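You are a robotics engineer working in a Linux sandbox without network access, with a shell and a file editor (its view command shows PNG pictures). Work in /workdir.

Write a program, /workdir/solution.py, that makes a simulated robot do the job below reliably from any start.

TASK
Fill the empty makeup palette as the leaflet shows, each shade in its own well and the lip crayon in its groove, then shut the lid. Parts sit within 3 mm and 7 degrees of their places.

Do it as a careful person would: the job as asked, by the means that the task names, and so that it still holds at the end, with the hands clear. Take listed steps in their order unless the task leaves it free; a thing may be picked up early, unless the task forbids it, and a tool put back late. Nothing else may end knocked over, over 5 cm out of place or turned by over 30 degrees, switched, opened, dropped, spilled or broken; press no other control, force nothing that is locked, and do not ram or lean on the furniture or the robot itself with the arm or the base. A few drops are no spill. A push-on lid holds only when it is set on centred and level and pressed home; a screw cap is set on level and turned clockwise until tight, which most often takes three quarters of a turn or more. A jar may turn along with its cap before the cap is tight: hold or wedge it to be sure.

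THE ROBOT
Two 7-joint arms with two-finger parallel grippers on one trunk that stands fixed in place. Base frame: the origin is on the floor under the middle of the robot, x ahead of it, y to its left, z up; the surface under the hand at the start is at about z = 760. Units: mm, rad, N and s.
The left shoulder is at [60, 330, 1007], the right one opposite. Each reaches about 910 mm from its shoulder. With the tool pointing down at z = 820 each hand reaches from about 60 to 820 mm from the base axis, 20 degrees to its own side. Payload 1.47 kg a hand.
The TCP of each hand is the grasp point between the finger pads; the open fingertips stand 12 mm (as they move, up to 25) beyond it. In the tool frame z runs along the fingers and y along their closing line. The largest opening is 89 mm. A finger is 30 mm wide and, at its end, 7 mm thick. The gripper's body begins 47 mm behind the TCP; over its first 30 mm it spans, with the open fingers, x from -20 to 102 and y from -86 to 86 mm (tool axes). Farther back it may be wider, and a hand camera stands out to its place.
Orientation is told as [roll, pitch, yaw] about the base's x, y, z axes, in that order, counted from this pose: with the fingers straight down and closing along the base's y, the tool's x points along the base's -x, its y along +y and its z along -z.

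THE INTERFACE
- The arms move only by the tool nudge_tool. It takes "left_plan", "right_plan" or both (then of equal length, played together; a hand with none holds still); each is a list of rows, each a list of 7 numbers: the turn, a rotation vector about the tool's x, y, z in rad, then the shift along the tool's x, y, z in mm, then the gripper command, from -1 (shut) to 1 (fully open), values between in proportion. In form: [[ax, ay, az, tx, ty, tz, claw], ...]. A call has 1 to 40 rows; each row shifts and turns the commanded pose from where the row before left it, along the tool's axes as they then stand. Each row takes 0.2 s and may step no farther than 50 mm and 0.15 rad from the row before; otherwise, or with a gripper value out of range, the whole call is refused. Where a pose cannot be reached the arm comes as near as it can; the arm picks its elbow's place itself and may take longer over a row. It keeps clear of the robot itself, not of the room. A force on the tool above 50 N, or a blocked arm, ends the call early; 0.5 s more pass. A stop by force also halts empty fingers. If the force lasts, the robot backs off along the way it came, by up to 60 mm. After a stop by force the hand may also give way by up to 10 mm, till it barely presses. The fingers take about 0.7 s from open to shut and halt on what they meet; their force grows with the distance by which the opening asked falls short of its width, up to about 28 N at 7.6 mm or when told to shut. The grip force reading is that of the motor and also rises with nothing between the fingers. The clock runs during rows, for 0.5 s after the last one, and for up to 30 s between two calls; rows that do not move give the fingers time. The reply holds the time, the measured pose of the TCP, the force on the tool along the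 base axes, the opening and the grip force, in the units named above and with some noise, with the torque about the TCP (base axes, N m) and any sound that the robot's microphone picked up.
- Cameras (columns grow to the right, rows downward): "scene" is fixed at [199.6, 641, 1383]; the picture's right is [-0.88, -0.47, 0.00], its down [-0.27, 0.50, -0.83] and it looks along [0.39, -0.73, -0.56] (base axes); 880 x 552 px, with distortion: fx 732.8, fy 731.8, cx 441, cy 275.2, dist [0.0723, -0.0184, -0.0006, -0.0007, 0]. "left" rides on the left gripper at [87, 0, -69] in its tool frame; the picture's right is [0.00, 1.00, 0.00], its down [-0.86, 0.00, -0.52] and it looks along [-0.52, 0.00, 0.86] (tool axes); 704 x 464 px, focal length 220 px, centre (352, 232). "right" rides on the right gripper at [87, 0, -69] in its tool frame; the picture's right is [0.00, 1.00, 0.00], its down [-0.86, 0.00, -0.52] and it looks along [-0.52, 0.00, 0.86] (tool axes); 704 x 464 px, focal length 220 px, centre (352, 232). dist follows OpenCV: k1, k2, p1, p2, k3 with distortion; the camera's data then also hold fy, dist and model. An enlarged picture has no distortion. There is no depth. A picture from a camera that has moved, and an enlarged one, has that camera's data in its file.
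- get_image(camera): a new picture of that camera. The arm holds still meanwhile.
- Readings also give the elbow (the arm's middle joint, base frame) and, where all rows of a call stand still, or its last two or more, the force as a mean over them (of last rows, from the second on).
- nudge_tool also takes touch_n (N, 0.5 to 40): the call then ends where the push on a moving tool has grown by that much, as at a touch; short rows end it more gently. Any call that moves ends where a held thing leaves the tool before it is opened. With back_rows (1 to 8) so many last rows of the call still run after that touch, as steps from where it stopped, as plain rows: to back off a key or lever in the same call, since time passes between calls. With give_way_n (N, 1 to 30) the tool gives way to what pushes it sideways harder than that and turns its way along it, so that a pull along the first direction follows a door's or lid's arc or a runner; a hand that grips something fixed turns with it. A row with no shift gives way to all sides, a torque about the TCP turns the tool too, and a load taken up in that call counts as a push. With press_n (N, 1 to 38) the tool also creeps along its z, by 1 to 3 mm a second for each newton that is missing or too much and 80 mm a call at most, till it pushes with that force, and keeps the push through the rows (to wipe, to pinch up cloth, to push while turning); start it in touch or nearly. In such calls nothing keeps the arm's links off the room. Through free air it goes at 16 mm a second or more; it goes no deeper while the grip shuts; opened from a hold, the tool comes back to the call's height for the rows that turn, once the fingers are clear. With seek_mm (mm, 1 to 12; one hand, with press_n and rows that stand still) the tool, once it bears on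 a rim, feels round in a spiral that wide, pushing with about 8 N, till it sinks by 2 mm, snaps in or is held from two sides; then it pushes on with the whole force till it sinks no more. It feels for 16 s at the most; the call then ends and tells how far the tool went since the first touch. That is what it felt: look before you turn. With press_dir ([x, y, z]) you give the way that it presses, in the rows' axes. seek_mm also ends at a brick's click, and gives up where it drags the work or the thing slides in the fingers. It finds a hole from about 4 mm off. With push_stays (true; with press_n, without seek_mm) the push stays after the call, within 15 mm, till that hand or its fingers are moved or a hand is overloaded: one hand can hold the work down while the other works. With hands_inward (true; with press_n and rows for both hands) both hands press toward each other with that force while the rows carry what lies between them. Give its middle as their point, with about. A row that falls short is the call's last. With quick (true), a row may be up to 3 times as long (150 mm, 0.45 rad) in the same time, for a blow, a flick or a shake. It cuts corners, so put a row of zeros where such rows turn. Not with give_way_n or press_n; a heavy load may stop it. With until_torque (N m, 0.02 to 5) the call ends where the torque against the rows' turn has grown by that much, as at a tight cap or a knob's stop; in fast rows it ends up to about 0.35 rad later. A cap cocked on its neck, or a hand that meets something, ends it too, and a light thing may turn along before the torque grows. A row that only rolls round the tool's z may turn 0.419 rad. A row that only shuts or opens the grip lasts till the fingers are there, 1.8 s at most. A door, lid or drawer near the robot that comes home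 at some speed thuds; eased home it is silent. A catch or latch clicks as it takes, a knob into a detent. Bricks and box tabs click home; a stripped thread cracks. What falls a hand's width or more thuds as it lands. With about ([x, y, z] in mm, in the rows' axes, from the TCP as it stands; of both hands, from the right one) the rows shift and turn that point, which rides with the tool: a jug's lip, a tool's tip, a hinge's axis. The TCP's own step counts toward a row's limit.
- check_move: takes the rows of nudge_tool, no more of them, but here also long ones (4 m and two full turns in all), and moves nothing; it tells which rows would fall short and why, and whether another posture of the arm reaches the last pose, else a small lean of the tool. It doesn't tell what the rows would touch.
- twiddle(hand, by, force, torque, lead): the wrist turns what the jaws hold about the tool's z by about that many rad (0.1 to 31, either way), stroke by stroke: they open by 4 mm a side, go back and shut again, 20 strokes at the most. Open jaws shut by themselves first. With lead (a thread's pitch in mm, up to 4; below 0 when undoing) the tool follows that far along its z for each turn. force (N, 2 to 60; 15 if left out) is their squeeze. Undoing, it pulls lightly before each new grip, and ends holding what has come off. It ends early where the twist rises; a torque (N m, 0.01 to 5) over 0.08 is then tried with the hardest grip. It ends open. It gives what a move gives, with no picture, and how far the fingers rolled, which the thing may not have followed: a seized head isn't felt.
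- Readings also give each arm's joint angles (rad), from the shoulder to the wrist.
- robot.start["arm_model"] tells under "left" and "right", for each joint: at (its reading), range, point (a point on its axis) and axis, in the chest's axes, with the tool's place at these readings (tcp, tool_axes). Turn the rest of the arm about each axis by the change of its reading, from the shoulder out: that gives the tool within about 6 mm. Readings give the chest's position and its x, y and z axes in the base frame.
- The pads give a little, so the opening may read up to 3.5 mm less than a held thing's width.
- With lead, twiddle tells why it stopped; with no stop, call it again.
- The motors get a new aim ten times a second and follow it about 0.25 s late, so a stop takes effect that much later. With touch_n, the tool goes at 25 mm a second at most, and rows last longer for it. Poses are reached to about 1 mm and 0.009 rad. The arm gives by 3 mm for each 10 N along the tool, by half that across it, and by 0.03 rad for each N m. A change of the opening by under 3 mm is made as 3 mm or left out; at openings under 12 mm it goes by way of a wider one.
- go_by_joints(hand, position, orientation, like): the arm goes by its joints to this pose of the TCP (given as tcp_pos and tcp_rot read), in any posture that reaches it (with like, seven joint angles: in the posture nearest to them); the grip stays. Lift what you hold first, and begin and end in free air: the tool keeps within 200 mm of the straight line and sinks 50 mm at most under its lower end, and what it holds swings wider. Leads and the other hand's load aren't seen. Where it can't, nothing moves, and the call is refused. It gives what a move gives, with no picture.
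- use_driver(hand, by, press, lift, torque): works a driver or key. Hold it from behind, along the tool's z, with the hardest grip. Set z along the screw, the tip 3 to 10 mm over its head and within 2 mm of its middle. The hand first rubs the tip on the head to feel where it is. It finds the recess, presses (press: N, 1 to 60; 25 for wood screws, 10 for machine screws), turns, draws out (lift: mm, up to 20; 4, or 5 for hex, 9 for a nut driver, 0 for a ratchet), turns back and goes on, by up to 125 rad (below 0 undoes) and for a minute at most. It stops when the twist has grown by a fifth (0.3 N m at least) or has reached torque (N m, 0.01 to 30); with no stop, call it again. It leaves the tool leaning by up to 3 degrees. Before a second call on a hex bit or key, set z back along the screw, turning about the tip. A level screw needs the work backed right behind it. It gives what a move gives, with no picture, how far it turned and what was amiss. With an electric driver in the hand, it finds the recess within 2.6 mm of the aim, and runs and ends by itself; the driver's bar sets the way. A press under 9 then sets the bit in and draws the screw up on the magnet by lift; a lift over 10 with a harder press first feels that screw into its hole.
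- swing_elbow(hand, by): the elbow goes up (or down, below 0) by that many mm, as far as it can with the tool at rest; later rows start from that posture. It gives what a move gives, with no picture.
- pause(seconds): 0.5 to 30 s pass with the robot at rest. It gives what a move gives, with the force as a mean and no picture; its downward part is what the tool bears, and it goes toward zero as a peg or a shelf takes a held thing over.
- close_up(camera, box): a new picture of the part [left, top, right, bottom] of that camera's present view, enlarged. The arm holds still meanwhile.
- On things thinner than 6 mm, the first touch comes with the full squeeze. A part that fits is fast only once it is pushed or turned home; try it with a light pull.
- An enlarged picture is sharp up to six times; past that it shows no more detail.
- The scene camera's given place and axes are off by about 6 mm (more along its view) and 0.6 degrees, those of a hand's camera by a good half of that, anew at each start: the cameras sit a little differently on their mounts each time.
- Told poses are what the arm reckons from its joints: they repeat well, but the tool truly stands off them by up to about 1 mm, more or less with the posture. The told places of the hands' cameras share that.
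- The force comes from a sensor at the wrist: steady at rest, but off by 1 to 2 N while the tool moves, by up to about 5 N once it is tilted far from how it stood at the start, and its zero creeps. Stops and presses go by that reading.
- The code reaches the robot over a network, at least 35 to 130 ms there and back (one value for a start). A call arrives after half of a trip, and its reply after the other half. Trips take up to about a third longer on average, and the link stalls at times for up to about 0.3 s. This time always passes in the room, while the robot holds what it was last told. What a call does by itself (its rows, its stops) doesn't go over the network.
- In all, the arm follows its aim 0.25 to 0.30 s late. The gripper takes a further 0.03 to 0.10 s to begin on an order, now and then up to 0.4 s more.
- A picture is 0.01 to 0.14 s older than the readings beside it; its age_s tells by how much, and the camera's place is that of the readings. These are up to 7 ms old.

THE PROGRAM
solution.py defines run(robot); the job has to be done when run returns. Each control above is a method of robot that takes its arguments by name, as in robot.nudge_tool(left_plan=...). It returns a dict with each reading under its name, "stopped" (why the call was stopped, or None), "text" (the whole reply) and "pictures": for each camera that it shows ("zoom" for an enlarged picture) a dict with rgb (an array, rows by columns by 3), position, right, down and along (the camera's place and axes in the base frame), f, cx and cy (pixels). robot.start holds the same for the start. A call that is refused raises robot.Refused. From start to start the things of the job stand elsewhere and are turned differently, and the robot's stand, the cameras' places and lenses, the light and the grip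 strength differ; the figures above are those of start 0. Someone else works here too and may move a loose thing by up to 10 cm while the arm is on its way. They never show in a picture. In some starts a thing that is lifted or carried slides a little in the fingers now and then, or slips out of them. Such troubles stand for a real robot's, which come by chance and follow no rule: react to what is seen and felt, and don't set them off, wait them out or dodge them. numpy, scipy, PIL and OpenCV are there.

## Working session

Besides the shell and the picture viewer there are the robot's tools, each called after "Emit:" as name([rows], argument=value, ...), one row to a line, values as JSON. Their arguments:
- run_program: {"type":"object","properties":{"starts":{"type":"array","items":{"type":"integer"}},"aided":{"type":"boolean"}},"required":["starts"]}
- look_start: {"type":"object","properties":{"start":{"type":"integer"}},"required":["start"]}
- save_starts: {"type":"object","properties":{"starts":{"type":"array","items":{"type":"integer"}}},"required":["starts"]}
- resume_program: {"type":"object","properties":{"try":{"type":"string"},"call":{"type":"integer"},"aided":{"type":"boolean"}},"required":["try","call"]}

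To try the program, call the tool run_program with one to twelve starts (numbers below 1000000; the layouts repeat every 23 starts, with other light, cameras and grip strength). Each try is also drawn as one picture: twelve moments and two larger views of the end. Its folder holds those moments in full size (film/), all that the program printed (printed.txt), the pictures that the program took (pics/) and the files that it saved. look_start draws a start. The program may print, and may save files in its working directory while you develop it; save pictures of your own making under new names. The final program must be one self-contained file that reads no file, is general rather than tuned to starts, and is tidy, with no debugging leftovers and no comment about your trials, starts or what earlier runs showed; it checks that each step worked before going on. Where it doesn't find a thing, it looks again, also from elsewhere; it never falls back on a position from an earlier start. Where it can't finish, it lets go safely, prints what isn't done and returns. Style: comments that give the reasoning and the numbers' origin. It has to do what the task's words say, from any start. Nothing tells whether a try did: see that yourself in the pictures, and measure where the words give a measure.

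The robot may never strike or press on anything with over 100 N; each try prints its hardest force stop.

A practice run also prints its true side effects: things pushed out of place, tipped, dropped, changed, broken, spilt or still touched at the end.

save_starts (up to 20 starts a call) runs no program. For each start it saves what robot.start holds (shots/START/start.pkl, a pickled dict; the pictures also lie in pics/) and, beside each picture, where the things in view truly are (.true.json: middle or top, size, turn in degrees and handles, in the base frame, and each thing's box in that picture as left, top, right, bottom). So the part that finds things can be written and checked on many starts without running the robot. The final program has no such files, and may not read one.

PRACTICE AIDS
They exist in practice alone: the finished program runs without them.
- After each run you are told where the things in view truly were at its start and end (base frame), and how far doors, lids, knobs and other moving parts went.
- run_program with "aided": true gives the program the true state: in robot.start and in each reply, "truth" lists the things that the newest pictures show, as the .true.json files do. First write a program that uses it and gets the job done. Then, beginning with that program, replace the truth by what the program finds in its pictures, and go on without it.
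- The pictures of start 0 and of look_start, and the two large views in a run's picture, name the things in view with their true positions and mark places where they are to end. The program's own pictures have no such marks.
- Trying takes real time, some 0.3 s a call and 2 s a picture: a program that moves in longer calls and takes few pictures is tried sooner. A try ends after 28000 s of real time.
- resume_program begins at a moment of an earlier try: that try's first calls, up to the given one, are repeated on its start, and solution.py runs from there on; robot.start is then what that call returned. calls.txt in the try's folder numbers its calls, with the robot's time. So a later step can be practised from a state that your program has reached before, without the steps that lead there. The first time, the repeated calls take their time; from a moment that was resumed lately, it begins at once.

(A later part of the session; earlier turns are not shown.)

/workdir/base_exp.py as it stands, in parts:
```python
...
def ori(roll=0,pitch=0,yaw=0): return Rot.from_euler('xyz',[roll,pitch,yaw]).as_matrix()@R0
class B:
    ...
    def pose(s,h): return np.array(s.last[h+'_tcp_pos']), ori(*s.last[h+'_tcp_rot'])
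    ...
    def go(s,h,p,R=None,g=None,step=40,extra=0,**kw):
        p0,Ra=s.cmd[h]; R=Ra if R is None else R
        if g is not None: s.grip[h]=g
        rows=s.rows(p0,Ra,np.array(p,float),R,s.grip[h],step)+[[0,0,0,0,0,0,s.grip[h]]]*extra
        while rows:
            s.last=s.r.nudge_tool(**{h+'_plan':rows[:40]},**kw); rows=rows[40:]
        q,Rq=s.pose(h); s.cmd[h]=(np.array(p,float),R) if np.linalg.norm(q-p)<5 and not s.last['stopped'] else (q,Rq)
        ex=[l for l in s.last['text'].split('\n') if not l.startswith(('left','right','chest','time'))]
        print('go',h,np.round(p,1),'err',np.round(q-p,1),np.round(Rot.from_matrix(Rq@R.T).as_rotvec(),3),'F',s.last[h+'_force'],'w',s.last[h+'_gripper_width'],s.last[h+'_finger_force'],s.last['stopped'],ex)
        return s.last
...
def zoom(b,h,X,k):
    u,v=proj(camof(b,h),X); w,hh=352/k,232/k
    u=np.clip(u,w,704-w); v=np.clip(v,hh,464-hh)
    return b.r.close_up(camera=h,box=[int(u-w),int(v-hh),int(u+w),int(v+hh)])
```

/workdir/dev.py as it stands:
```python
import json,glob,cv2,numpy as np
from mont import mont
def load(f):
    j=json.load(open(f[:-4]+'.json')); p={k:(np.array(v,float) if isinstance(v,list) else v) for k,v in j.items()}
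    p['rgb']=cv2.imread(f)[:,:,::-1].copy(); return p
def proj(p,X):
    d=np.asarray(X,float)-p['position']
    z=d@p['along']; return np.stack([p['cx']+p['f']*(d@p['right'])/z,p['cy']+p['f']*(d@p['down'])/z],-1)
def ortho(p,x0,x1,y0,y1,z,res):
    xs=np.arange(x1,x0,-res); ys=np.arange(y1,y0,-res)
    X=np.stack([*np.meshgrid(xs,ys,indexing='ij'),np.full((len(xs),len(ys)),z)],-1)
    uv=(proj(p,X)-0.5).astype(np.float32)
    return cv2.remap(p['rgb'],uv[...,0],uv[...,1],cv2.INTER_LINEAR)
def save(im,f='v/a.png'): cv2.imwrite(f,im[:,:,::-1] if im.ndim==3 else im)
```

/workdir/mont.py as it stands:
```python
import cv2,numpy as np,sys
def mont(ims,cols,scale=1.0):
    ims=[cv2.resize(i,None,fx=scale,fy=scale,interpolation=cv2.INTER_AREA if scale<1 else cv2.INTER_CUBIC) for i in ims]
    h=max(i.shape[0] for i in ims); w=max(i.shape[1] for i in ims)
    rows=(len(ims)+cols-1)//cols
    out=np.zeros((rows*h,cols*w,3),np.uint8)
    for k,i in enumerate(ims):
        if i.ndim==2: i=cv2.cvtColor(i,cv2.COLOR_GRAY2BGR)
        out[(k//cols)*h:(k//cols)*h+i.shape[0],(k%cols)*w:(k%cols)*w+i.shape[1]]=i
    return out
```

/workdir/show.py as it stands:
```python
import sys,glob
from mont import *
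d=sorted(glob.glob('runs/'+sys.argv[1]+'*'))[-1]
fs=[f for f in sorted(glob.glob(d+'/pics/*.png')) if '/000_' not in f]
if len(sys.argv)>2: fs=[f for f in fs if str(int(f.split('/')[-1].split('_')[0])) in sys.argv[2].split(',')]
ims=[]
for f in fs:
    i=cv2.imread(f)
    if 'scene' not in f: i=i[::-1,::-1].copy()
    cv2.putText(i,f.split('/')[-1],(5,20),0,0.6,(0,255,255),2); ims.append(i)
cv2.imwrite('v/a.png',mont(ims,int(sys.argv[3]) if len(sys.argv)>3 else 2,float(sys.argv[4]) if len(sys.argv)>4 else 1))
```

Emit:
run_program(starts=[0], aided=true)

```text
start 0: the program ran to its end; ended at 63 s after 35 calls; force stops 0; side effects: none; picture: runs/007_start0/film.png
truly, at the start (base frame, mm): refill case middle [637.0, -20.0, 773.0], turned -90.0 degrees; eyeshadow refill middle [731.0, -293.0, 773.0], turned -73.0 degrees; eyeshadow refill middle [468.0, 165.0, 773.0], turned 78.0 degrees; eyeshadow refill middle [528.0, -147.0, 773.0], turned 82.0 degrees; eyeshadow refill middle [474.0, 98.0, 773.0], turned 76.0 degrees; eyeshadow refill middle [538.0, 15.0, 773.0], turned -64.0 degrees; eyeshadow refill middle [570.0, 242.0, 773.0], turned 41.0 degrees; eyeshadow refill middle [668.0, 156.0, 773.0], turned -16.0 degrees; eyeshadow refill middle [721.0, -218.0, 773.0], turned -157.0 degrees; blush refill middle [664.0, 268.0, 769.0], turned -123.0 degrees; blush refill middle [458.0, -115.0, 771.0], turned -6.0 degrees; lip crayon middle [534.0, -250.0, 773.0], turned -24.0 degrees; project board middle [602.0, -20.0, 765.0], turned -90.0 degrees; refill case lid middle [746.0, -20.0, 833.0], turned to 120.0 degrees (shut 0.0, open 120.0)
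truly, at the end (base frame, mm): refill case middle [637.0, -20.0, 773.0], turned -90.0 degrees; eyeshadow refill middle [731.0, -293.0, 772.0], turned -73.0 degrees; eyeshadow refill middle [468.0, 165.0, 773.0], turned 78.0 degrees; eyeshadow refill middle [528.0, -147.0, 773.0], turned 82.0 degrees; eyeshadow refill middle [474.0, 98.0, 773.0], turned 76.0 degrees; eyeshadow refill middle [538.0, 15.0, 773.0], turned -64.0 degrees; eyeshadow refill middle [570.0, 242.0, 773.0], turned 41.0 degrees; eyeshadow refill middle [668.0, 156.0, 773.0], turned -16.0 degrees; eyeshadow refill middle [721.0, -218.0, 773.0], turned -157.0 degrees; blush refill middle [664.0, 268.0, 769.0], turned -123.0 degrees; blush refill middle [458.0, -115.0, 771.0], turned -6.0 degrees; lip crayon middle [534.0, -250.0, 773.0], turned -24.0 degrees; refill case lid middle [746.0, -20.0, 833.0], turned to 120.0 degrees (shut 0.0, open 120.0); project board middle [602.0, -20.0, 765.0], turned -90.0 degrees; palette leaflet middle [850.0, 55.0, 893.0], turned -90.0 degrees; mirror light knob middle [912.0, -271.0, 790.0], turned to 0.0 degrees (shut 0.0, open 120.0)
truly, parts that move: refill case lid turns from 0 (shut) to 120 (open) degrees: 120 at the start, 120 to 120 on the way, 120 at the end; mirror light knob turns from 0 (shut) to 120 (open) degrees: 0 at the start, 0 to 0 on the way, 0 at the end
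[-0.2, 0.2, 1.0] w 89.0 0.1 None []
go right [ 720 -180  900] err [0.3 0.5 0.3] [-0.001  0.003  0.003] F [0.3, 0.0, 0.2] w 89.0 0.0 None []
go right [ 500 -200 1000] err [-0.2 -0.1  0.3] [0.    0.    0.003] F [-0.1, -0.1, 0.4] w 89.0 0.1 None []
go right [ 500 -200 1000] err [0.1 0.7 0. ] [-0.001 -0.001  0.004] F [0.1, -0.1, 0.3] w 89.0 0.1 None []
go right [ 500 -200 1000] err [ 0.5  0.  -0.1] [ 0.002 -0.002 -0.002] F [0.2, -0.5, 0.0] w 89.0 0.0 None []
go right [720 -20 950] err [0.5 0.1 0.7] [-0.002  0.005 -0.001] F [-0.2, -0.1, 0.1] w 89.0 0.0 None []
go right [760 -20 930] err [0.5 1.1 0.4] [-0.     0.001  0.002] F [-0.1, -0.4, 0.2] w 66.9 0.1 None []
go right [774.4 -20.  904.2] err [0.6 1.2 1.9] [ 0.    -0.001  0.002] F [-0.1, -0.4, 2.7] w 67.2 0.3 None []
go right [774.4 -20.  904.2] err [-0.3  1.1  0.3] [ 0.    -0.004  0.   ] F [-0.5, 0.7, 1.7] w 0.0 22.5 None []
go right [753.8 -20.  916.1] err [-0.1  0.8 -0.3] [-0.002 -0.002  0.001] F [0.0, -0.1, -0.2] w 0.0 22.1 stopped in row 5 (right hand): the held thing left the tool; the commanded pose is now the measured one ['stopped in row 5 (right hand): the held thing left the tool; the commanded pose is now the measured one']
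go right [731.4 -20.  924.2] err [ 0.5 -0.5 -0.2] [-0.002 -0.004  0.001] F [0.2, -0.4, -0.1] w 0.0 22.7 None []
   LID [(None, [637.0, -20.0, 773.0], None), (120.0, [746.0, -20.0, 833.0], [[781.0, -20.0, 892.0]])]
go right [731.4 -20.  924.2] err [ 0.4 -0.2 -0.2] [-0.002 -0.004  0.001] F [0.4, -0.3, -0.2] w 66.9 0.0 None []
   LID [(None, [637.0, -20.0, 773.0], None), (120.0, [746.0, -20.0, 833.0], [[781.0, -20.0, 892.0]])]
go right [731.4 -20.  924.2] err [ 0.4 -0.2 -0.2] [-0.002 -0.002  0.001] F [0.3, -0.4, -0.3] w 0.0 21.5 None []
go right [707.9 -20.  928.3] err [0.5 0.2 0.3] [-0.002 -0.004  0.001] F [0.4, 0.0, 0.2] w 0.0 20.9 None []
go right [684.2 -20.  928.2] err [ 0.3 -0.2  0.2] [-0.002 -0.004  0.001] F [0.4, -0.5, -0.1] w 0.0 21.0 None []
go right [660.7 -20.  924.1] err [-0.4 -0.2  0.1] [-0.002 -0.004  0.001] F [0.0, -0.3, -0.5] w 0.0 21.1 None []
go right [638.4 -20.  915.9] err [ 0.3 -0.4  0.2] [-0.002 -0.004  0.001] F [0.1, -0.4, -0.7] w 0.0 21.3 None []
   LID [(None, [637.0, -20.0, 773.0], None), (120.0, [746.0, -20.0, 833.0], [[781.0, -20.0, 892.0]])]
go right [638.4 -20.  915.9] err [ 0.5 -0.3  0.2] [-0.002 -0.004  0.001] F [0.2, -0.4, -0.6] w 67.2 0.1 None []
   LID [(None, [637.0, -20.0, 773.0], None), (120.0, [746.0, -20.0, 833.0], [[781.0, -20.0, 892.0]])]
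```

```bash
cd /workdir; d=$(ls -d runs/* | tail -1); python3 show.py '' $(ls $d/pics | grep zoom.png | sed 's/_.*//; s/^0*//' | tr '\n' ',') 3 0.85; ls $d/pics | grep zoom.png
```

```text
008_zoom.png
010_zoom.png
017_zoom.png
024_zoom.png
029_zoom.png
```

View /workdir/v/a.png

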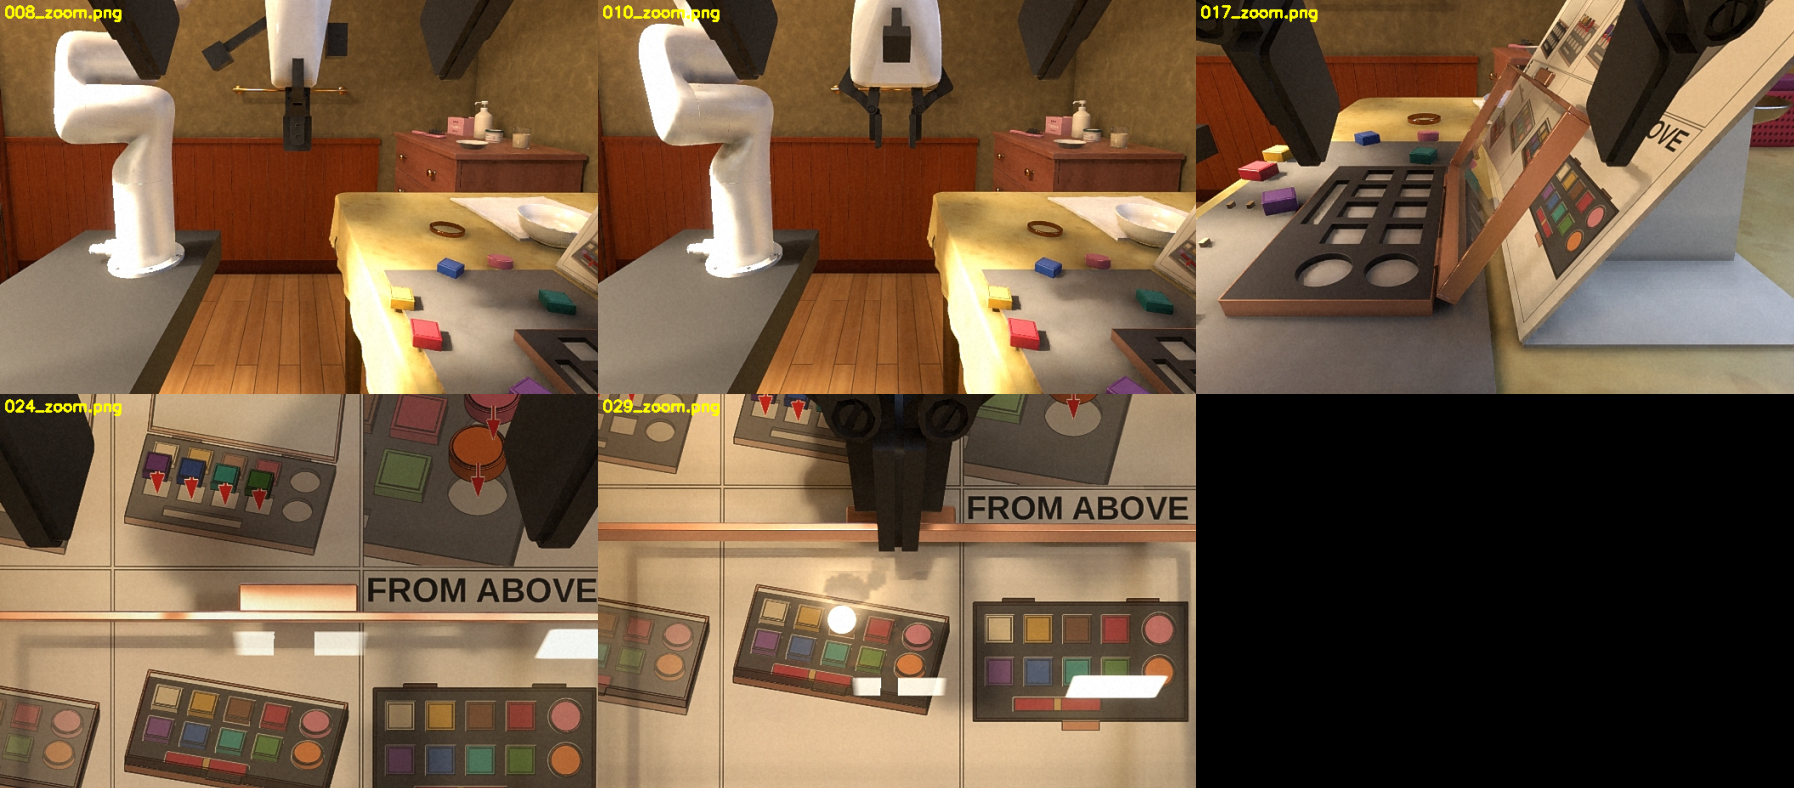

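```bash
cd /workdir; python3 - <<'E'
from dev import *
from scipy.spatial.transform import Rotation as Rot
def cal(p):
    R=np.column_stack([p['right'],p['down'],p['along']]); p['position']=p['position']+R@[.82,.89,-4.12]
    R=R@Rot.from_rotvec([-.0029,-.0052,-.001]).as_matrix(); p['right'],p['down'],p['along']=R.T; return p
def side(p,x0,x1,z0,z1,y,res,ox=0,oz=0):
    xs=np.arange(x0,x1,res); zs=np.arange(z1,z0,-res)
    Z,Xx=np.meshgrid(zs,xs,indexing='ij'); X=np.stack([Xx,np.full(Z.shape,y),Z],-1)
    uv=(proj(p,X)-0.5).astype(np.float32); o=cv2.remap(p['rgb'],uv[...,0],uv[...,1],cv2.INTER_CUBIC)
    for x in range(int(np.ceil((x0-ox)/20))*20,x1-ox,20):
        c=int((x+ox-x0)/res); o[::4,c]=(0,255,255); cv2.putText(o,str(x),(c-10,12),0,0.4,(255,255,0))
    for z in range(int(np.ceil((z0-oz)/20))*20,z1-oz,20):
        r=min(len(o)-1,int((z1-z-oz)/res)); o[r,::4]=(0,255,255); cv2.putText(o,str(z),(0,r),0,0.4,(255,255,0))
    return o
d='runs/007_start0/pics/'
a=side(cal(load(d+'008_zoom.png')),210,410,960,1140,150,0.4,330,1000)
b=side(cal(load(d+'010_zoom.png')),230,430,960,1140,150,0.4,330,1000)
c=side(cal(load(d+'017_zoom.png')),680,830,760,910,-136,0.25,703,780)
save(mont([a,b,c],3))
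E
grep -n "774.4" runs/007_start0/printed.txt
```

```text
16:go right [774.4 -20.  904.2] err [0.6 1.2 1.9] [ 0.    -0.001  0.002] F [-0.1, -0.4, 2.7] w 67.2 0.3 None []
17:go right [774.4 -20.  904.2] err [-0.3  1.1  0.3] [ 0.    -0.004  0.   ] F [-0.5, 0.7, 1.7] w 0.0 22.5 None []
```

View /workdir/v/a.png

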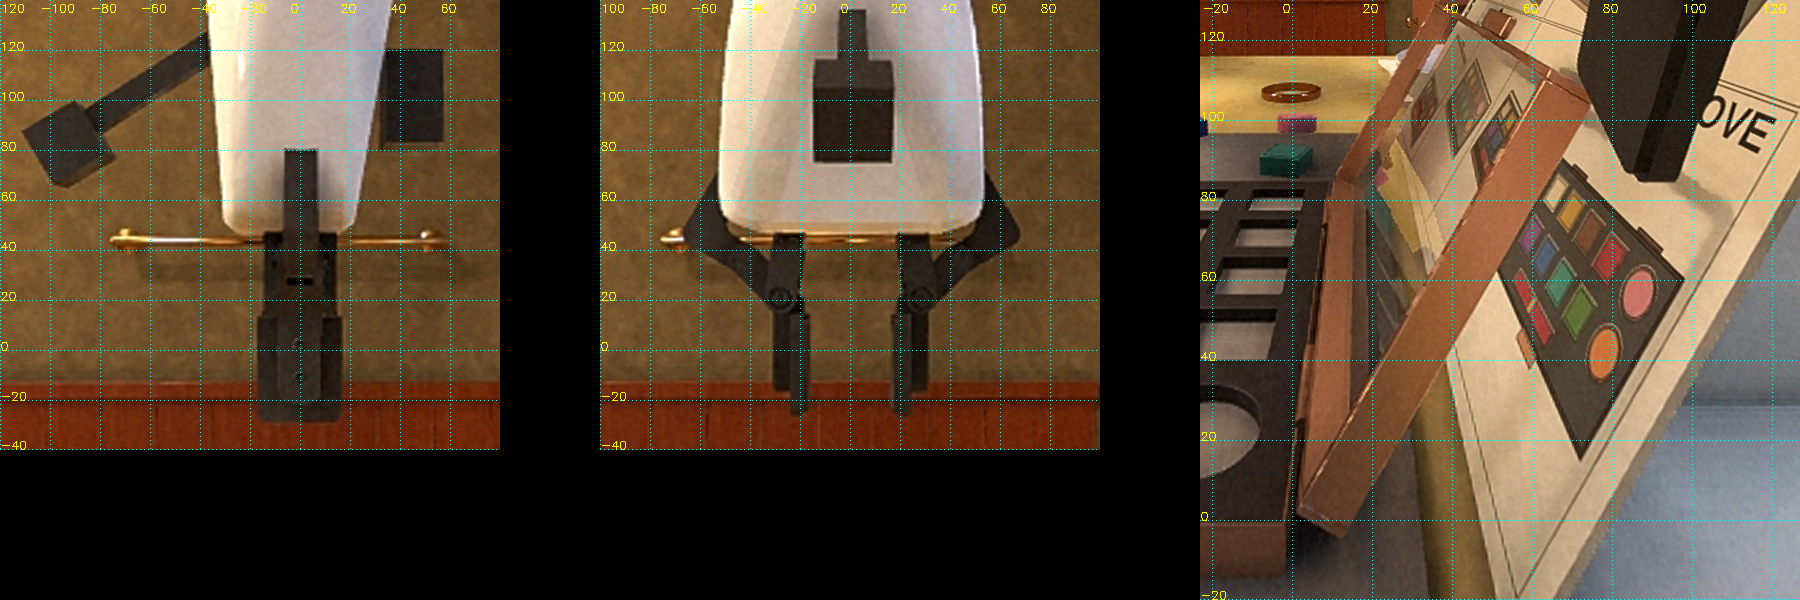

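```bash
cd /workdir; cat base_exp.py > solution.py; cat >> solution.py <<'E'
def lid(robot):
    r=robot.get_image(camera='scene')
    print('   LID',[(t.get('now'),t['centre'],t.get('yaw'),t.get('tilt')) for t in r['truth'] if 'case' in t['name']])
def run(robot):
    b=B(robot)
    b.go('left',[300,450,1000],ori(0,0,0.5))
    y=20
    def pt(a,al,off): a=np.radians(a); return np.array([603-al*np.cos(a)+off*np.sin(a),y,780+al*np.sin(a)+off*np.cos(a)])
    R=ori(0,-0.15,0)
    def tcp(p): return p-R@[15,0,25]
    b.go('right',[690,y,960],R,g=-1)
    b.go('right',tcp(pt(120,115,22))+[8,0,0],R)
    def push(a0,a1):
        for a in np.arange(a0,a1-1,-10): b.go('right',tcp(pt(a,115,12)),R,step=5)
    for a0,a1 in((120,100),(100,70),(70,40),(40,20)):
        push(a0,a1)
        b.go('right',tcp(pt(a1,115,30)),R,extra=5); lid(robot)
    R=ori()
    b.go('right',tcp(pt(20,115,30))+[0,0,10],R)
    b.go('right',[490,y,792+25+10],R,step=5); lid(robot)
    for z in (5,3,1,-1,-3,-5): b.go('right',[490,y,792+25+z],R,step=1,extra=2)
    b.go('right',[490,y,870],R); lid(robot)
    b.go('right',[500,-70,870],R); b.go('right',[500,-70,797],R)
    for yy in (-45,-42,-39,-36,-33): b.go('right',[500,yy,797],R,step=2,extra=2)
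    b.go('right',[500,-70,797],R);b.go('right',[500,-70,870],R); lid(robot)
E
sed -i "s/np.round(Rot.from_matrix(Rq@R.T).as_rotvec(),3),//; s/s.last\['stopped'\],ex/ex/" base_exp.py solution.py
```

```text
(no output)
```

Emit:
run_program(starts=[2], aided=true)

```text
start 2: the program ran to its end; ended at 64 s after 46 calls; force stops 0; side effects: none; picture: runs/008_start2/film.png
truly, at the start (base frame, mm): refill case middle [537.0, 80.0, 773.0], turned -90.0 degrees; eyeshadow refill middle [478.0, -176.0, 773.0], turned -173.0 degrees; eyeshadow refill middle [466.0, 292.0, 773.0], turned -127.0 degrees; eyeshadow refill middle [528.0, -142.0, 773.0], turned -47.0 degrees; eyeshadow refill middle [380.0, 234.0, 773.0], turned -65.0 degrees; eyeshadow refill middle [607.0, -139.0, 773.0], turned 98.0 degrees; eyeshadow refill middle [538.0, 300.0, 773.0], turned 0.0 degrees; eyeshadow refill middle [397.0, 138.0, 773.0], turned 83.0 degrees; eyeshadow refill middle [419.0, -6.0, 773.0], turned 25.0 degrees; blush refill middle [560.0, 366.0, 770.0], turned -135.0 degrees; blush refill middle [372.0, 73.0, 773.0], turned -105.0 degrees; lip crayon middle [371.0, -110.0, 773.0], turned -123.0 degrees; project board middle [502.0, 80.0, 765.0], turned -90.0 degrees; refill case lid middle [646.0, 80.0, 833.0], turned to 120.0 degrees (shut 0.0, open 120.0); bangle middle [575.0, 458.0, 765.0], turned -72.0 degrees; swatch card middle [665.0, -360.0, 760.0], turned -84.0 degrees
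truly, at the end (base frame, mm): refill case middle [539.0, 94.0, 773.0], turned -91.0 degrees; eyeshadow refill middle [478.0, -176.0, 773.0], turned -173.0 degrees; eyeshadow refill middle [466.0, 292.0, 773.0], turned -127.0 degrees; eyeshadow refill middle [528.0, -142.0, 773.0], turned -47.0 degrees; eyeshadow refill middle [380.0, 234.0, 773.0], turned -65.0 degrees; eyeshadow refill middle [607.0, -139.0, 773.0], turned 98.0 degrees; eyeshadow refill middle [538.0, 300.0, 773.0], turned 0.0 degrees; eyeshadow refill middle [397.0, 138.0, 773.0], turned 83.0 degrees; eyeshadow refill middle [419.0, -6.0, 773.0], turned 25.0 degrees; blush refill middle [560.0, 367.0, 770.0], turned -135.0 degrees; blush refill middle [372.0, 73.0, 773.0], turned -105.0 degrees; lip crayon middle [371.0, -110.0, 773.0], turned -123.0 degrees; project board middle [502.0, 80.0, 765.0], turned -90.0 degrees; refill case lid middle [538.0, 94.0, 791.0], turned to -0.0 degrees (shut 0.0, open 120.0); palette leaflet middle [750.0, 155.0, 893.0], turned -90.0 degrees; mirror light knob middle [812.0, -171.0, 790.0], turned to 0.0 degrees (shut 0.0, open 120.0)
truly, parts that move: refill case lid turns from 0 (shut) to 120 (open) degrees: 120 at the start, -0 to 120 on the way, -0 at the end; mirror light knob turns from 0 (shut) to 120 (open) degrees: 0 at the start, 0 to 0 on the way, 0 at the end
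2  0.3  1.1] F [0.2, -0.5, -0.3] w 0.0 22.0 []
go right [549.4  20.  902.8] err [-0.7  0.3  0.5] F [0.4, -0.2, 0.3] w 0.0 22.5 []
go right [533.7  20.  890.1] err [-0.3  0.4  0.9] F [0.2, -0.2, 0.5] w 0.0 22.8 []
go right [545.3  20.  903.9] err [-0.4 -0.5  0.7] F [-0.1, 0.2, -0.2] w 0.0 22.9 []
   LID [(None, [537.0, 80.0, 773.0], -90.0, 0), (2.6, [536.0, 80.0, 794.0], None, None)]
go right [533.7  20.  890.1] err [-0.8  0.1  0.7] F [-0.1, -0.3, 0.0] w 0.0 22.5 []
go right [520.5  20.  874.9] err [-0.5 -0.2  0.9] F [0.0, -0.4, -0.3] w 0.0 22.8 []
go right [510.1  20.  857.6] err [-1.2  0.   0.8] F [-0.1, -0.3, 0.2] w 0.0 22.3 []
go right [516.3  20.  874.5] err [-1.1 -0.1  0.6] F [-0.2, -0.1, 0.1] w 0.0 22.7 []
   LID [(None, [537.0, 80.0, 773.0], -90.0, 0), (2.6, [536.0, 80.0, 794.0], None, None)]
go right [520.2  20.  882.5] err [-0.9  0.5  1.1] F [0.6, 0.5, -0.1] w 0.0 22.8 []
go right [490  20 827] err [-0.7 -0.6  0.3] F [-0.1, 0.0, 0.1] w 0.0 22.8 []
   LID [(None, [537.0, 80.0, 773.0], -90.0, 0), (2.6, [536.0, 80.0, 794.0], None, None)]
go right [490  20 822] err [-0.3  0.   1.3] F [-0.2, 0.1, 2.5] w 0.0 22.0 []
go right [490  20 820] err [-0.6 -0.1  2.5] F [-0.9, -0.7, 4.1] w 0.0 22.0 []
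go right [490  20 818] err [-0.7  0.   2.1] F [-1.3, -0.8, 4.5] w 0.0 21.6 []
go right [490  20 816] err [-0.9 -0.1  2.9] F [-0.9, -0.8, 4.6] w 0.0 21.6 ['heard: click']
go right [490  20 814] err [-0.9 -0.1  4.3] F [-1.8, -2.1, 7.7] w 0.0 22.1 []
go right [490  20 812] err [-0.8  0.   6.3] F [-3.7, -3.4, 11.9] w 0.0 21.9 []
go right [490  20 870] err [-0.9 -0.5 -5.8] F [-0.2, -0.1, 0.1] w 0.0 22.3 []
   LID [(None, [537.0, 80.0, 773.0], -90.0, 0), (-0.0, [536.0, 80.0, 791.0], None, None)]
go right [500 -70 870] err [0.8 0.1 0.6] F [0.2, -0.1, 0.0] w 0.0 22.2 []
go right [500 -70 797] err [ 0.3  0.1 -0.2] F [-0.1, -0.3, -0.3] w 0.0 22.4 []
go right [500 -45 797] err [ 1.  -1.6  0. ] F [-0.5, -3.8, 0.3] w 0.0 22.7 []
go right [500 -42 797] err [ 0.7 -2.3 -0.1] F [-0.6, -3.6, 0.2] w 0.0 22.9 []
go right [500 -39 797] err [ 0.  -0.2 -0.1] F [-0.9, -1.7, 0.0] w 0.0 22.8 []
go right [500 -36 797] err [ 0.9 -1.6 -0.3] F [-0.9, -3.7, 0.5] w 0.0 22.9 []
go right [500 -33 797] err [ 0.8 -1.  -0.1] F [-0.9, -3.4, 0.7] w 0.0 22.5 []
go right [500 -70 797] err [ 0.7 -0.5  0.5] F [-0.2, -0.3, 0.6] w 0.0 22.7 []
go right [500 -70 870] err [ 0.1 -0.1  0.2] F [-0.3, -0.5, -0.3] w 0.0 22.6 []
   LID [(None, [539.0, 94.0, 773.0], -91.0, 0), (-0.0, [538.0, 94.0, 791.0], None, None)]
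```

```bash
cd /workdir; d=$(ls -d runs/* | tail -1); head -24 $d/printed.txt | cut -c1-150
```

```text
go left [ 300  450 1000] err [-0.4 -0.1 -0.2] F [0.2, 0.1, 0.0] w 88.9 0.1 []
go right [690  20 960] err [-0.1  0.1 -3. ] F [0.1, 0.0, -1.0] w 0.0 23.0 []
go right [698.6  20.  895.6] err [-0.5 -0.2  1. ] F [-0.5, 0.1, 1.1] w 0.0 21.9 []
go right [682.   20.  900.6] err [ 0.  -0.1  0.4] F [0.9, -0.1, 0.3] w 0.0 22.2 []
go right [664.7  20.  910.9] err [ 0.1 -0.1  1. ] F [0.5, -0.3, 0.3] w 0.0 21.6 []
go right [645.9  20.  918.1] err [-0.7  0.   0.3] F [0.3, 0.2, 0.0] w 0.0 22.7 []
go right [663.6  20.  915. ] err [-0.4 -0.3  0.7] F [0.1, -0.1, 0.3] w 0.0 22.9 []
   LID [(None, [537.0, 80.0, 773.0], -90.0, 0), (97.0, [622.0, 80.0, 846.0], None, None)]
go right [645.9  20.  918.1] err [-0.4  0.5 -0.2] F [0.0, -0.1, -0.1] w 0.0 22.2 []
go right [626.1  20.  922. ] err [0.  0.4 0.2] F [0.5, -0.3, 0.3] w 0.0 22.4 []
go right [605.9  20.  922.3] err [0.3 0.5 0.6] F [0.0, -0.3, 0.3] w 0.0 22.6 []
go right [586.   20.  919.1] err [0.2 0.1 0.6] F [0.2, -0.1, 0.2] w 0.0 21.7 []
go right [603.   20.  925.3] err [-0.2 -0.4  0.8] F [-0.2, -0.5, 0.3] w 0.0 22.6 []
   LID [(None, [537.0, 80.0, 773.0], -90.0, 0), (69.6, [589.0, 80.0, 847.0], None, None)]
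go right [586.   20.  919.1] err [ 0.2 -0.1  0.4] F [0.0, -0.3, 0.3] w 0.0 22.8 []
go right [567.   20.  912.6] err [-0.2  0.3  1.1] F [0.2, -0.5, -0.3] w 0.0 22.0 []
go right [549.4  20.  902.8] err [-0.7  0.3  0.5] F [0.4, -0.2, 0.3] w 0.0 22.5 []
go right [533.7  20.  890.1] err [-0.3  0.4  0.9] F [0.2, -0.2, 0.5] w 0.0 22.8 []
go right [545.3  20.  903.9] err [-0.4 -0.5  0.7] F [-0.1, 0.2, -0.2] w 0.0 22.9 []
   LID [(None, [537.0, 80.0, 773.0], -90.0, 0), (2.6, [536.0, 80.0, 794.0], None, None)]
go right [533.7  20.  890.1] err [-0.8  0.1  0.7] F [-0.1, -0.3, 0.0] w 0.0 22.5 []
go right [520.5  20.  874.9] err [-0.5 -0.2  0.9] F [0.0, -0.4, -0.3] w 0.0 22.8 []
go right [510.1  20.  857.6] err [-1.2  0.   0.8] F [-0.1, -0.3, 0.2] w 0.0 22.3 []
go right [516.3  20.  874.5] err [-1.1 -0.1  0.6] F [-0.2, -0.1, 0.1] w 0.0 22.7 []
```

```bash
cd /workdir; cat > truth.py <<'E'
import json
def truth(s):
    th={}
    for c in ['scene','left','right']:
        for t in json.load(open(f'/workdir/shots/{s%23}/pics/000_{c}.true.json'))['things']:
            th[(t['name'],tuple(t['centre']))]=t
    return list(th.values())
E
sed "s/^        print('go'.*/        if np.linalg.norm(q-p)>5 or ex: print('go',h,np.round(p),np.round(q-p),ex)/" base_exp.py > solution.py; cat >> solution.py <<'E'
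def run(robot):
    b=B(robot); T=robot.start['truth']; meta=[]
    case=[t for t in T if t['name']=='refill case'][0]; cx,cy,_=case['centre']; turned=case['yaw']>0
    parts={tuple(t['centre']):t for t in T if t['name'].endswith('refill') or 'crayon' in t['name']}
    def keep(tag,r,h,**kw): meta.append(dict(tag=tag,hand=h,pic=r['pictures']['zoom'],tcp=b.pose(h),**kw))
    S={'left':1,'right':-1}
    b.go('left',[330,330,1000],ori(0,0,.5),step=50)
    for h in ('right','left'):
        s=S[h]
        def az(x,y): return np.arctan2(y-330*s,x-60)
        def put(x,y,z,dyaw,lean=None,extra=0):
            a=az(x,y); yaw=dyaw if s*(dyaw-a)>.15 else a+s*.15
            for th in np.arange(0,.8,.05):
                if np.hypot(np.hypot(x-60,y-330*s)-76*np.cos(th)-247*np.sin(th),z+247*np.cos(th)-76*np.sin(th)-1007)<630: break
            R=Rot.from_rotvec(th*np.array([np.sin(a),-np.cos(a),0])).as_matrix()@ori(0,lean or 0,yaw)
            b.go(h,[x,y,z],R,step=50)
        put(cx-70,cy+s*190,1000,0); keep('survey',robot.close_up(camera=h,box=[117,0,587,310]),h)
        put(cx-20,cy+s*40,1000,0); keep('survey',robot.close_up(camera=h,box=[117,0,587,310]),h)
        keep('case',zoom(b,h,[cx,cy,780],2.2),h)
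        if h=='right':
            put(cx-20,cy-20,1040,0,-.35); bx=cx-(60 if turned else 35)
            keep('leaflet',zoom(b,h,[bx+230,cy,860],1.8),h)
            keep('panel',zoom(b,h,[bx+193,cy-70,825],5),h)
        put(cx,cy+s*10,950,s*1.5); keep('case',zoom(b,h,[cx,cy,780],1.7),h)
        for c,t in parts.items():
            if (c[1]>cy)!=(s>0): continue
            near=abs(c[1]-cy)<230 and (turned or c[0]>cx-40)
            put(c[0],c[1],940,0)
            if not near: put(c[0],c[1],835,0)
            keep('part',zoom(b,h,c,2 if 'crayon' in t['name'] else 4),h,thing=t)
            if not near: put(c[0],c[1],940,0)
        b.go(h,[330,330*s,1000],ori(0,0,.5*s),step=50)
    pickle.dump(dict(meta=meta,case=case,parts=list(parts.values()),start=robot.start['pictures']),open('data.pkl','wb'))
E
```

```text
(no output)
```

Emit:
run_program(starts=[0,1], aided=true)

```text
start 0: the program ran to its end; ended at 77 s after 60 calls; force stops 0; side effects: none; picture: runs/009_start0/film.png
truly, at the start (base frame, mm): refill case middle [637.0, -20.0, 773.0], turned -90.0 degrees; eyeshadow refill middle [731.0, -293.0, 773.0], turned -73.0 degrees; eyeshadow refill middle [468.0, 165.0, 773.0], turned 78.0 degrees; eyeshadow refill middle [528.0, -147.0, 773.0], turned 82.0 degrees; eyeshadow refill middle [474.0, 98.0, 773.0], turned 76.0 degrees; eyeshadow refill middle [538.0, 15.0, 773.0], turned -64.0 degrees; eyeshadow refill middle [570.0, 242.0, 773.0], turned 41.0 degrees; eyeshadow refill middle [668.0, 156.0, 773.0], turned -16.0 degrees; eyeshadow refill middle [721.0, -218.0, 773.0], turned -157.0 degrees; blush refill middle [664.0, 268.0, 769.0], turned -123.0 degrees; blush refill middle [458.0, -115.0, 771.0], turned -6.0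 degrees; lip crayon middle [534.0, -250.0, 773.0], turned -24.0 degrees; project board middle [602.0, -20.0, 765.0], turned -90.0 degrees; refill case lid middle [746.0, -20.0, 833.0], turned to 120.0 degrees (shut 0.0, open 120.0)
truly, at the end (base frame, mm): refill case middle [637.0, -20.0, 773.0], turned -90.0 degrees; eyeshadow refill middle [731.0, -293.0, 773.0], turned -73.0 degrees; eyeshadow refill middle [468.0, 165.0, 773.0], turned 78.0 degrees; eyeshadow refill middle [528.0, -147.0, 773.0], turned 82.0 degrees; eyeshadow refill middle [474.0, 98.0, 773.0], turned 76.0 degrees; eyeshadow refill middle [538.0, 15.0, 773.0], turned -64.0 degrees; eyeshadow refill middle [570.0, 242.0, 773.0], turned 41.0 degrees; eyeshadow refill middle [668.0, 156.0, 773.0], turned -16.0 degrees; eyeshadow refill middle [721.0, -218.0, 773.0], turned -157.0 degrees; blush refill middle [664.0, 268.0, 769.0], turned -123.0 degrees; blush refill middle [458.0, -115.0, 771.0], turned -6.0 degrees; lip crayon middle [534.0, -250.0, 773.0], turned -24.0 degrees; bangle middle [643.0, 413.0, 765.0], turned -77.0 degrees
truly, parts that move: refill case lid turns from 0 (shut) to 120 (open) degrees: 120 at the start, 120 to 120 on the way, 120 at the end; mirror light knob turns from 0 (shut) to 120 (open) degrees: 0 at the start, 0 to 0 on the way, 0 at the end

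start 1: the program ran to its end; ended at 49 s after 48 calls; force stops 0; side effects: none; picture: runs/009_start1/film.png
truly, at the start (base frame, mm): refill case middle [712.0, -55.0, 773.0], turned 89.0 degrees; eyeshadow refill middle [773.0, -347.0, 771.0], turned -54.0 degrees; eyeshadow refill middle [579.0, 70.0, 773.0], turned 146.0 degrees; eyeshadow refill middle [541.0, -282.0, 773.0], turned 40.0 degrees; eyeshadow refill middle [600.0, 220.0, 767.0], turned -74.0 degrees; eyeshadow refill middle [597.0, -344.0, 772.0], turned -149.0 degrees; eyeshadow refill middle [567.0, 154.0, 773.0], turned -117.0 degrees; eyeshadow refill middle [667.0, 142.0, 773.0], turned 88.0 degrees; eyeshadow refill middle [543.0, -218.0, 773.0], turned -49.0 degrees; blush refill middle [719.0, 168.0, 773.0], turned -11.0 degrees; blush refill middle [621.0, -273.0, 773.0], turned -76.0 degrees; lip crayon middle [525.0, -37.0, 773.0], turned -75.0 degrees; refill case lid middle [603.0, -53.0, 833.0], turned to 120.0 degrees (shut 0.0, open 120.0); project board middle [652.0, -70.0, 765.0], turned -90.0 degrees; bangle middle [677.0, 310.0, 765.0], turned -89.0 degrees
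truly, at the end (base frame, mm): refill case middle [712.0, -55.0, 773.0], turned 89.0 degrees; eyeshadow refill middle [773.0, -347.0, 771.0], turned -54.0 degrees; eyeshadow refill middle [579.0, 70.0, 773.0], turned 146.0 degrees; eyeshadow refill middle [541.0, -282.0, 773.0], turned 40.0 degrees; eyeshadow refill middle [600.0, 220.0, 767.0], turned -74.0 degrees; eyeshadow refill middle [597.0, -344.0, 772.0], turned -149.0 degrees; eyeshadow refill middle [567.0, 154.0, 773.0], turned -117.0 degrees; eyeshadow refill middle [667.0, 142.0, 773.0], turned 88.0 degrees; eyeshadow refill middle [543.0, -218.0, 773.0], turned -49.0 degrees; blush refill middle [719.0, 168.0, 773.0], turned -11.0 degrees; blush refill middle [621.0, -273.0, 773.0], turned -76.0 degrees; lip crayon middle [525.0, -37.0, 773.0], turned -75.0 degrees; bangle middle [677.0, 310.0, 765.0], turned -89.0 degrees; refill case lid middle [603.0, -53.0, 833.0], turned to 120.0 degrees (shut 0.0, open 120.0)
truly, parts that move: refill case lid turns from 0 (shut) to 120 (open) degrees: 120 at the start, 120 to 120 on the way, 120 at the end; mirror light knob turns from 0 (shut) to 120 (open) degrees: 0 at the start, 0 to 0 on the way, 0 at the end; mirror head turns from 0 (shut) to 180 (open) degrees: 0 at the start, 0 to 0 on the way, 0 at the end
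```

```bash
cd /workdir; ls runs/*/data.pkl
```

```text
runs/009_start0/data.pkl
runs/009_start1/data.pkl
```

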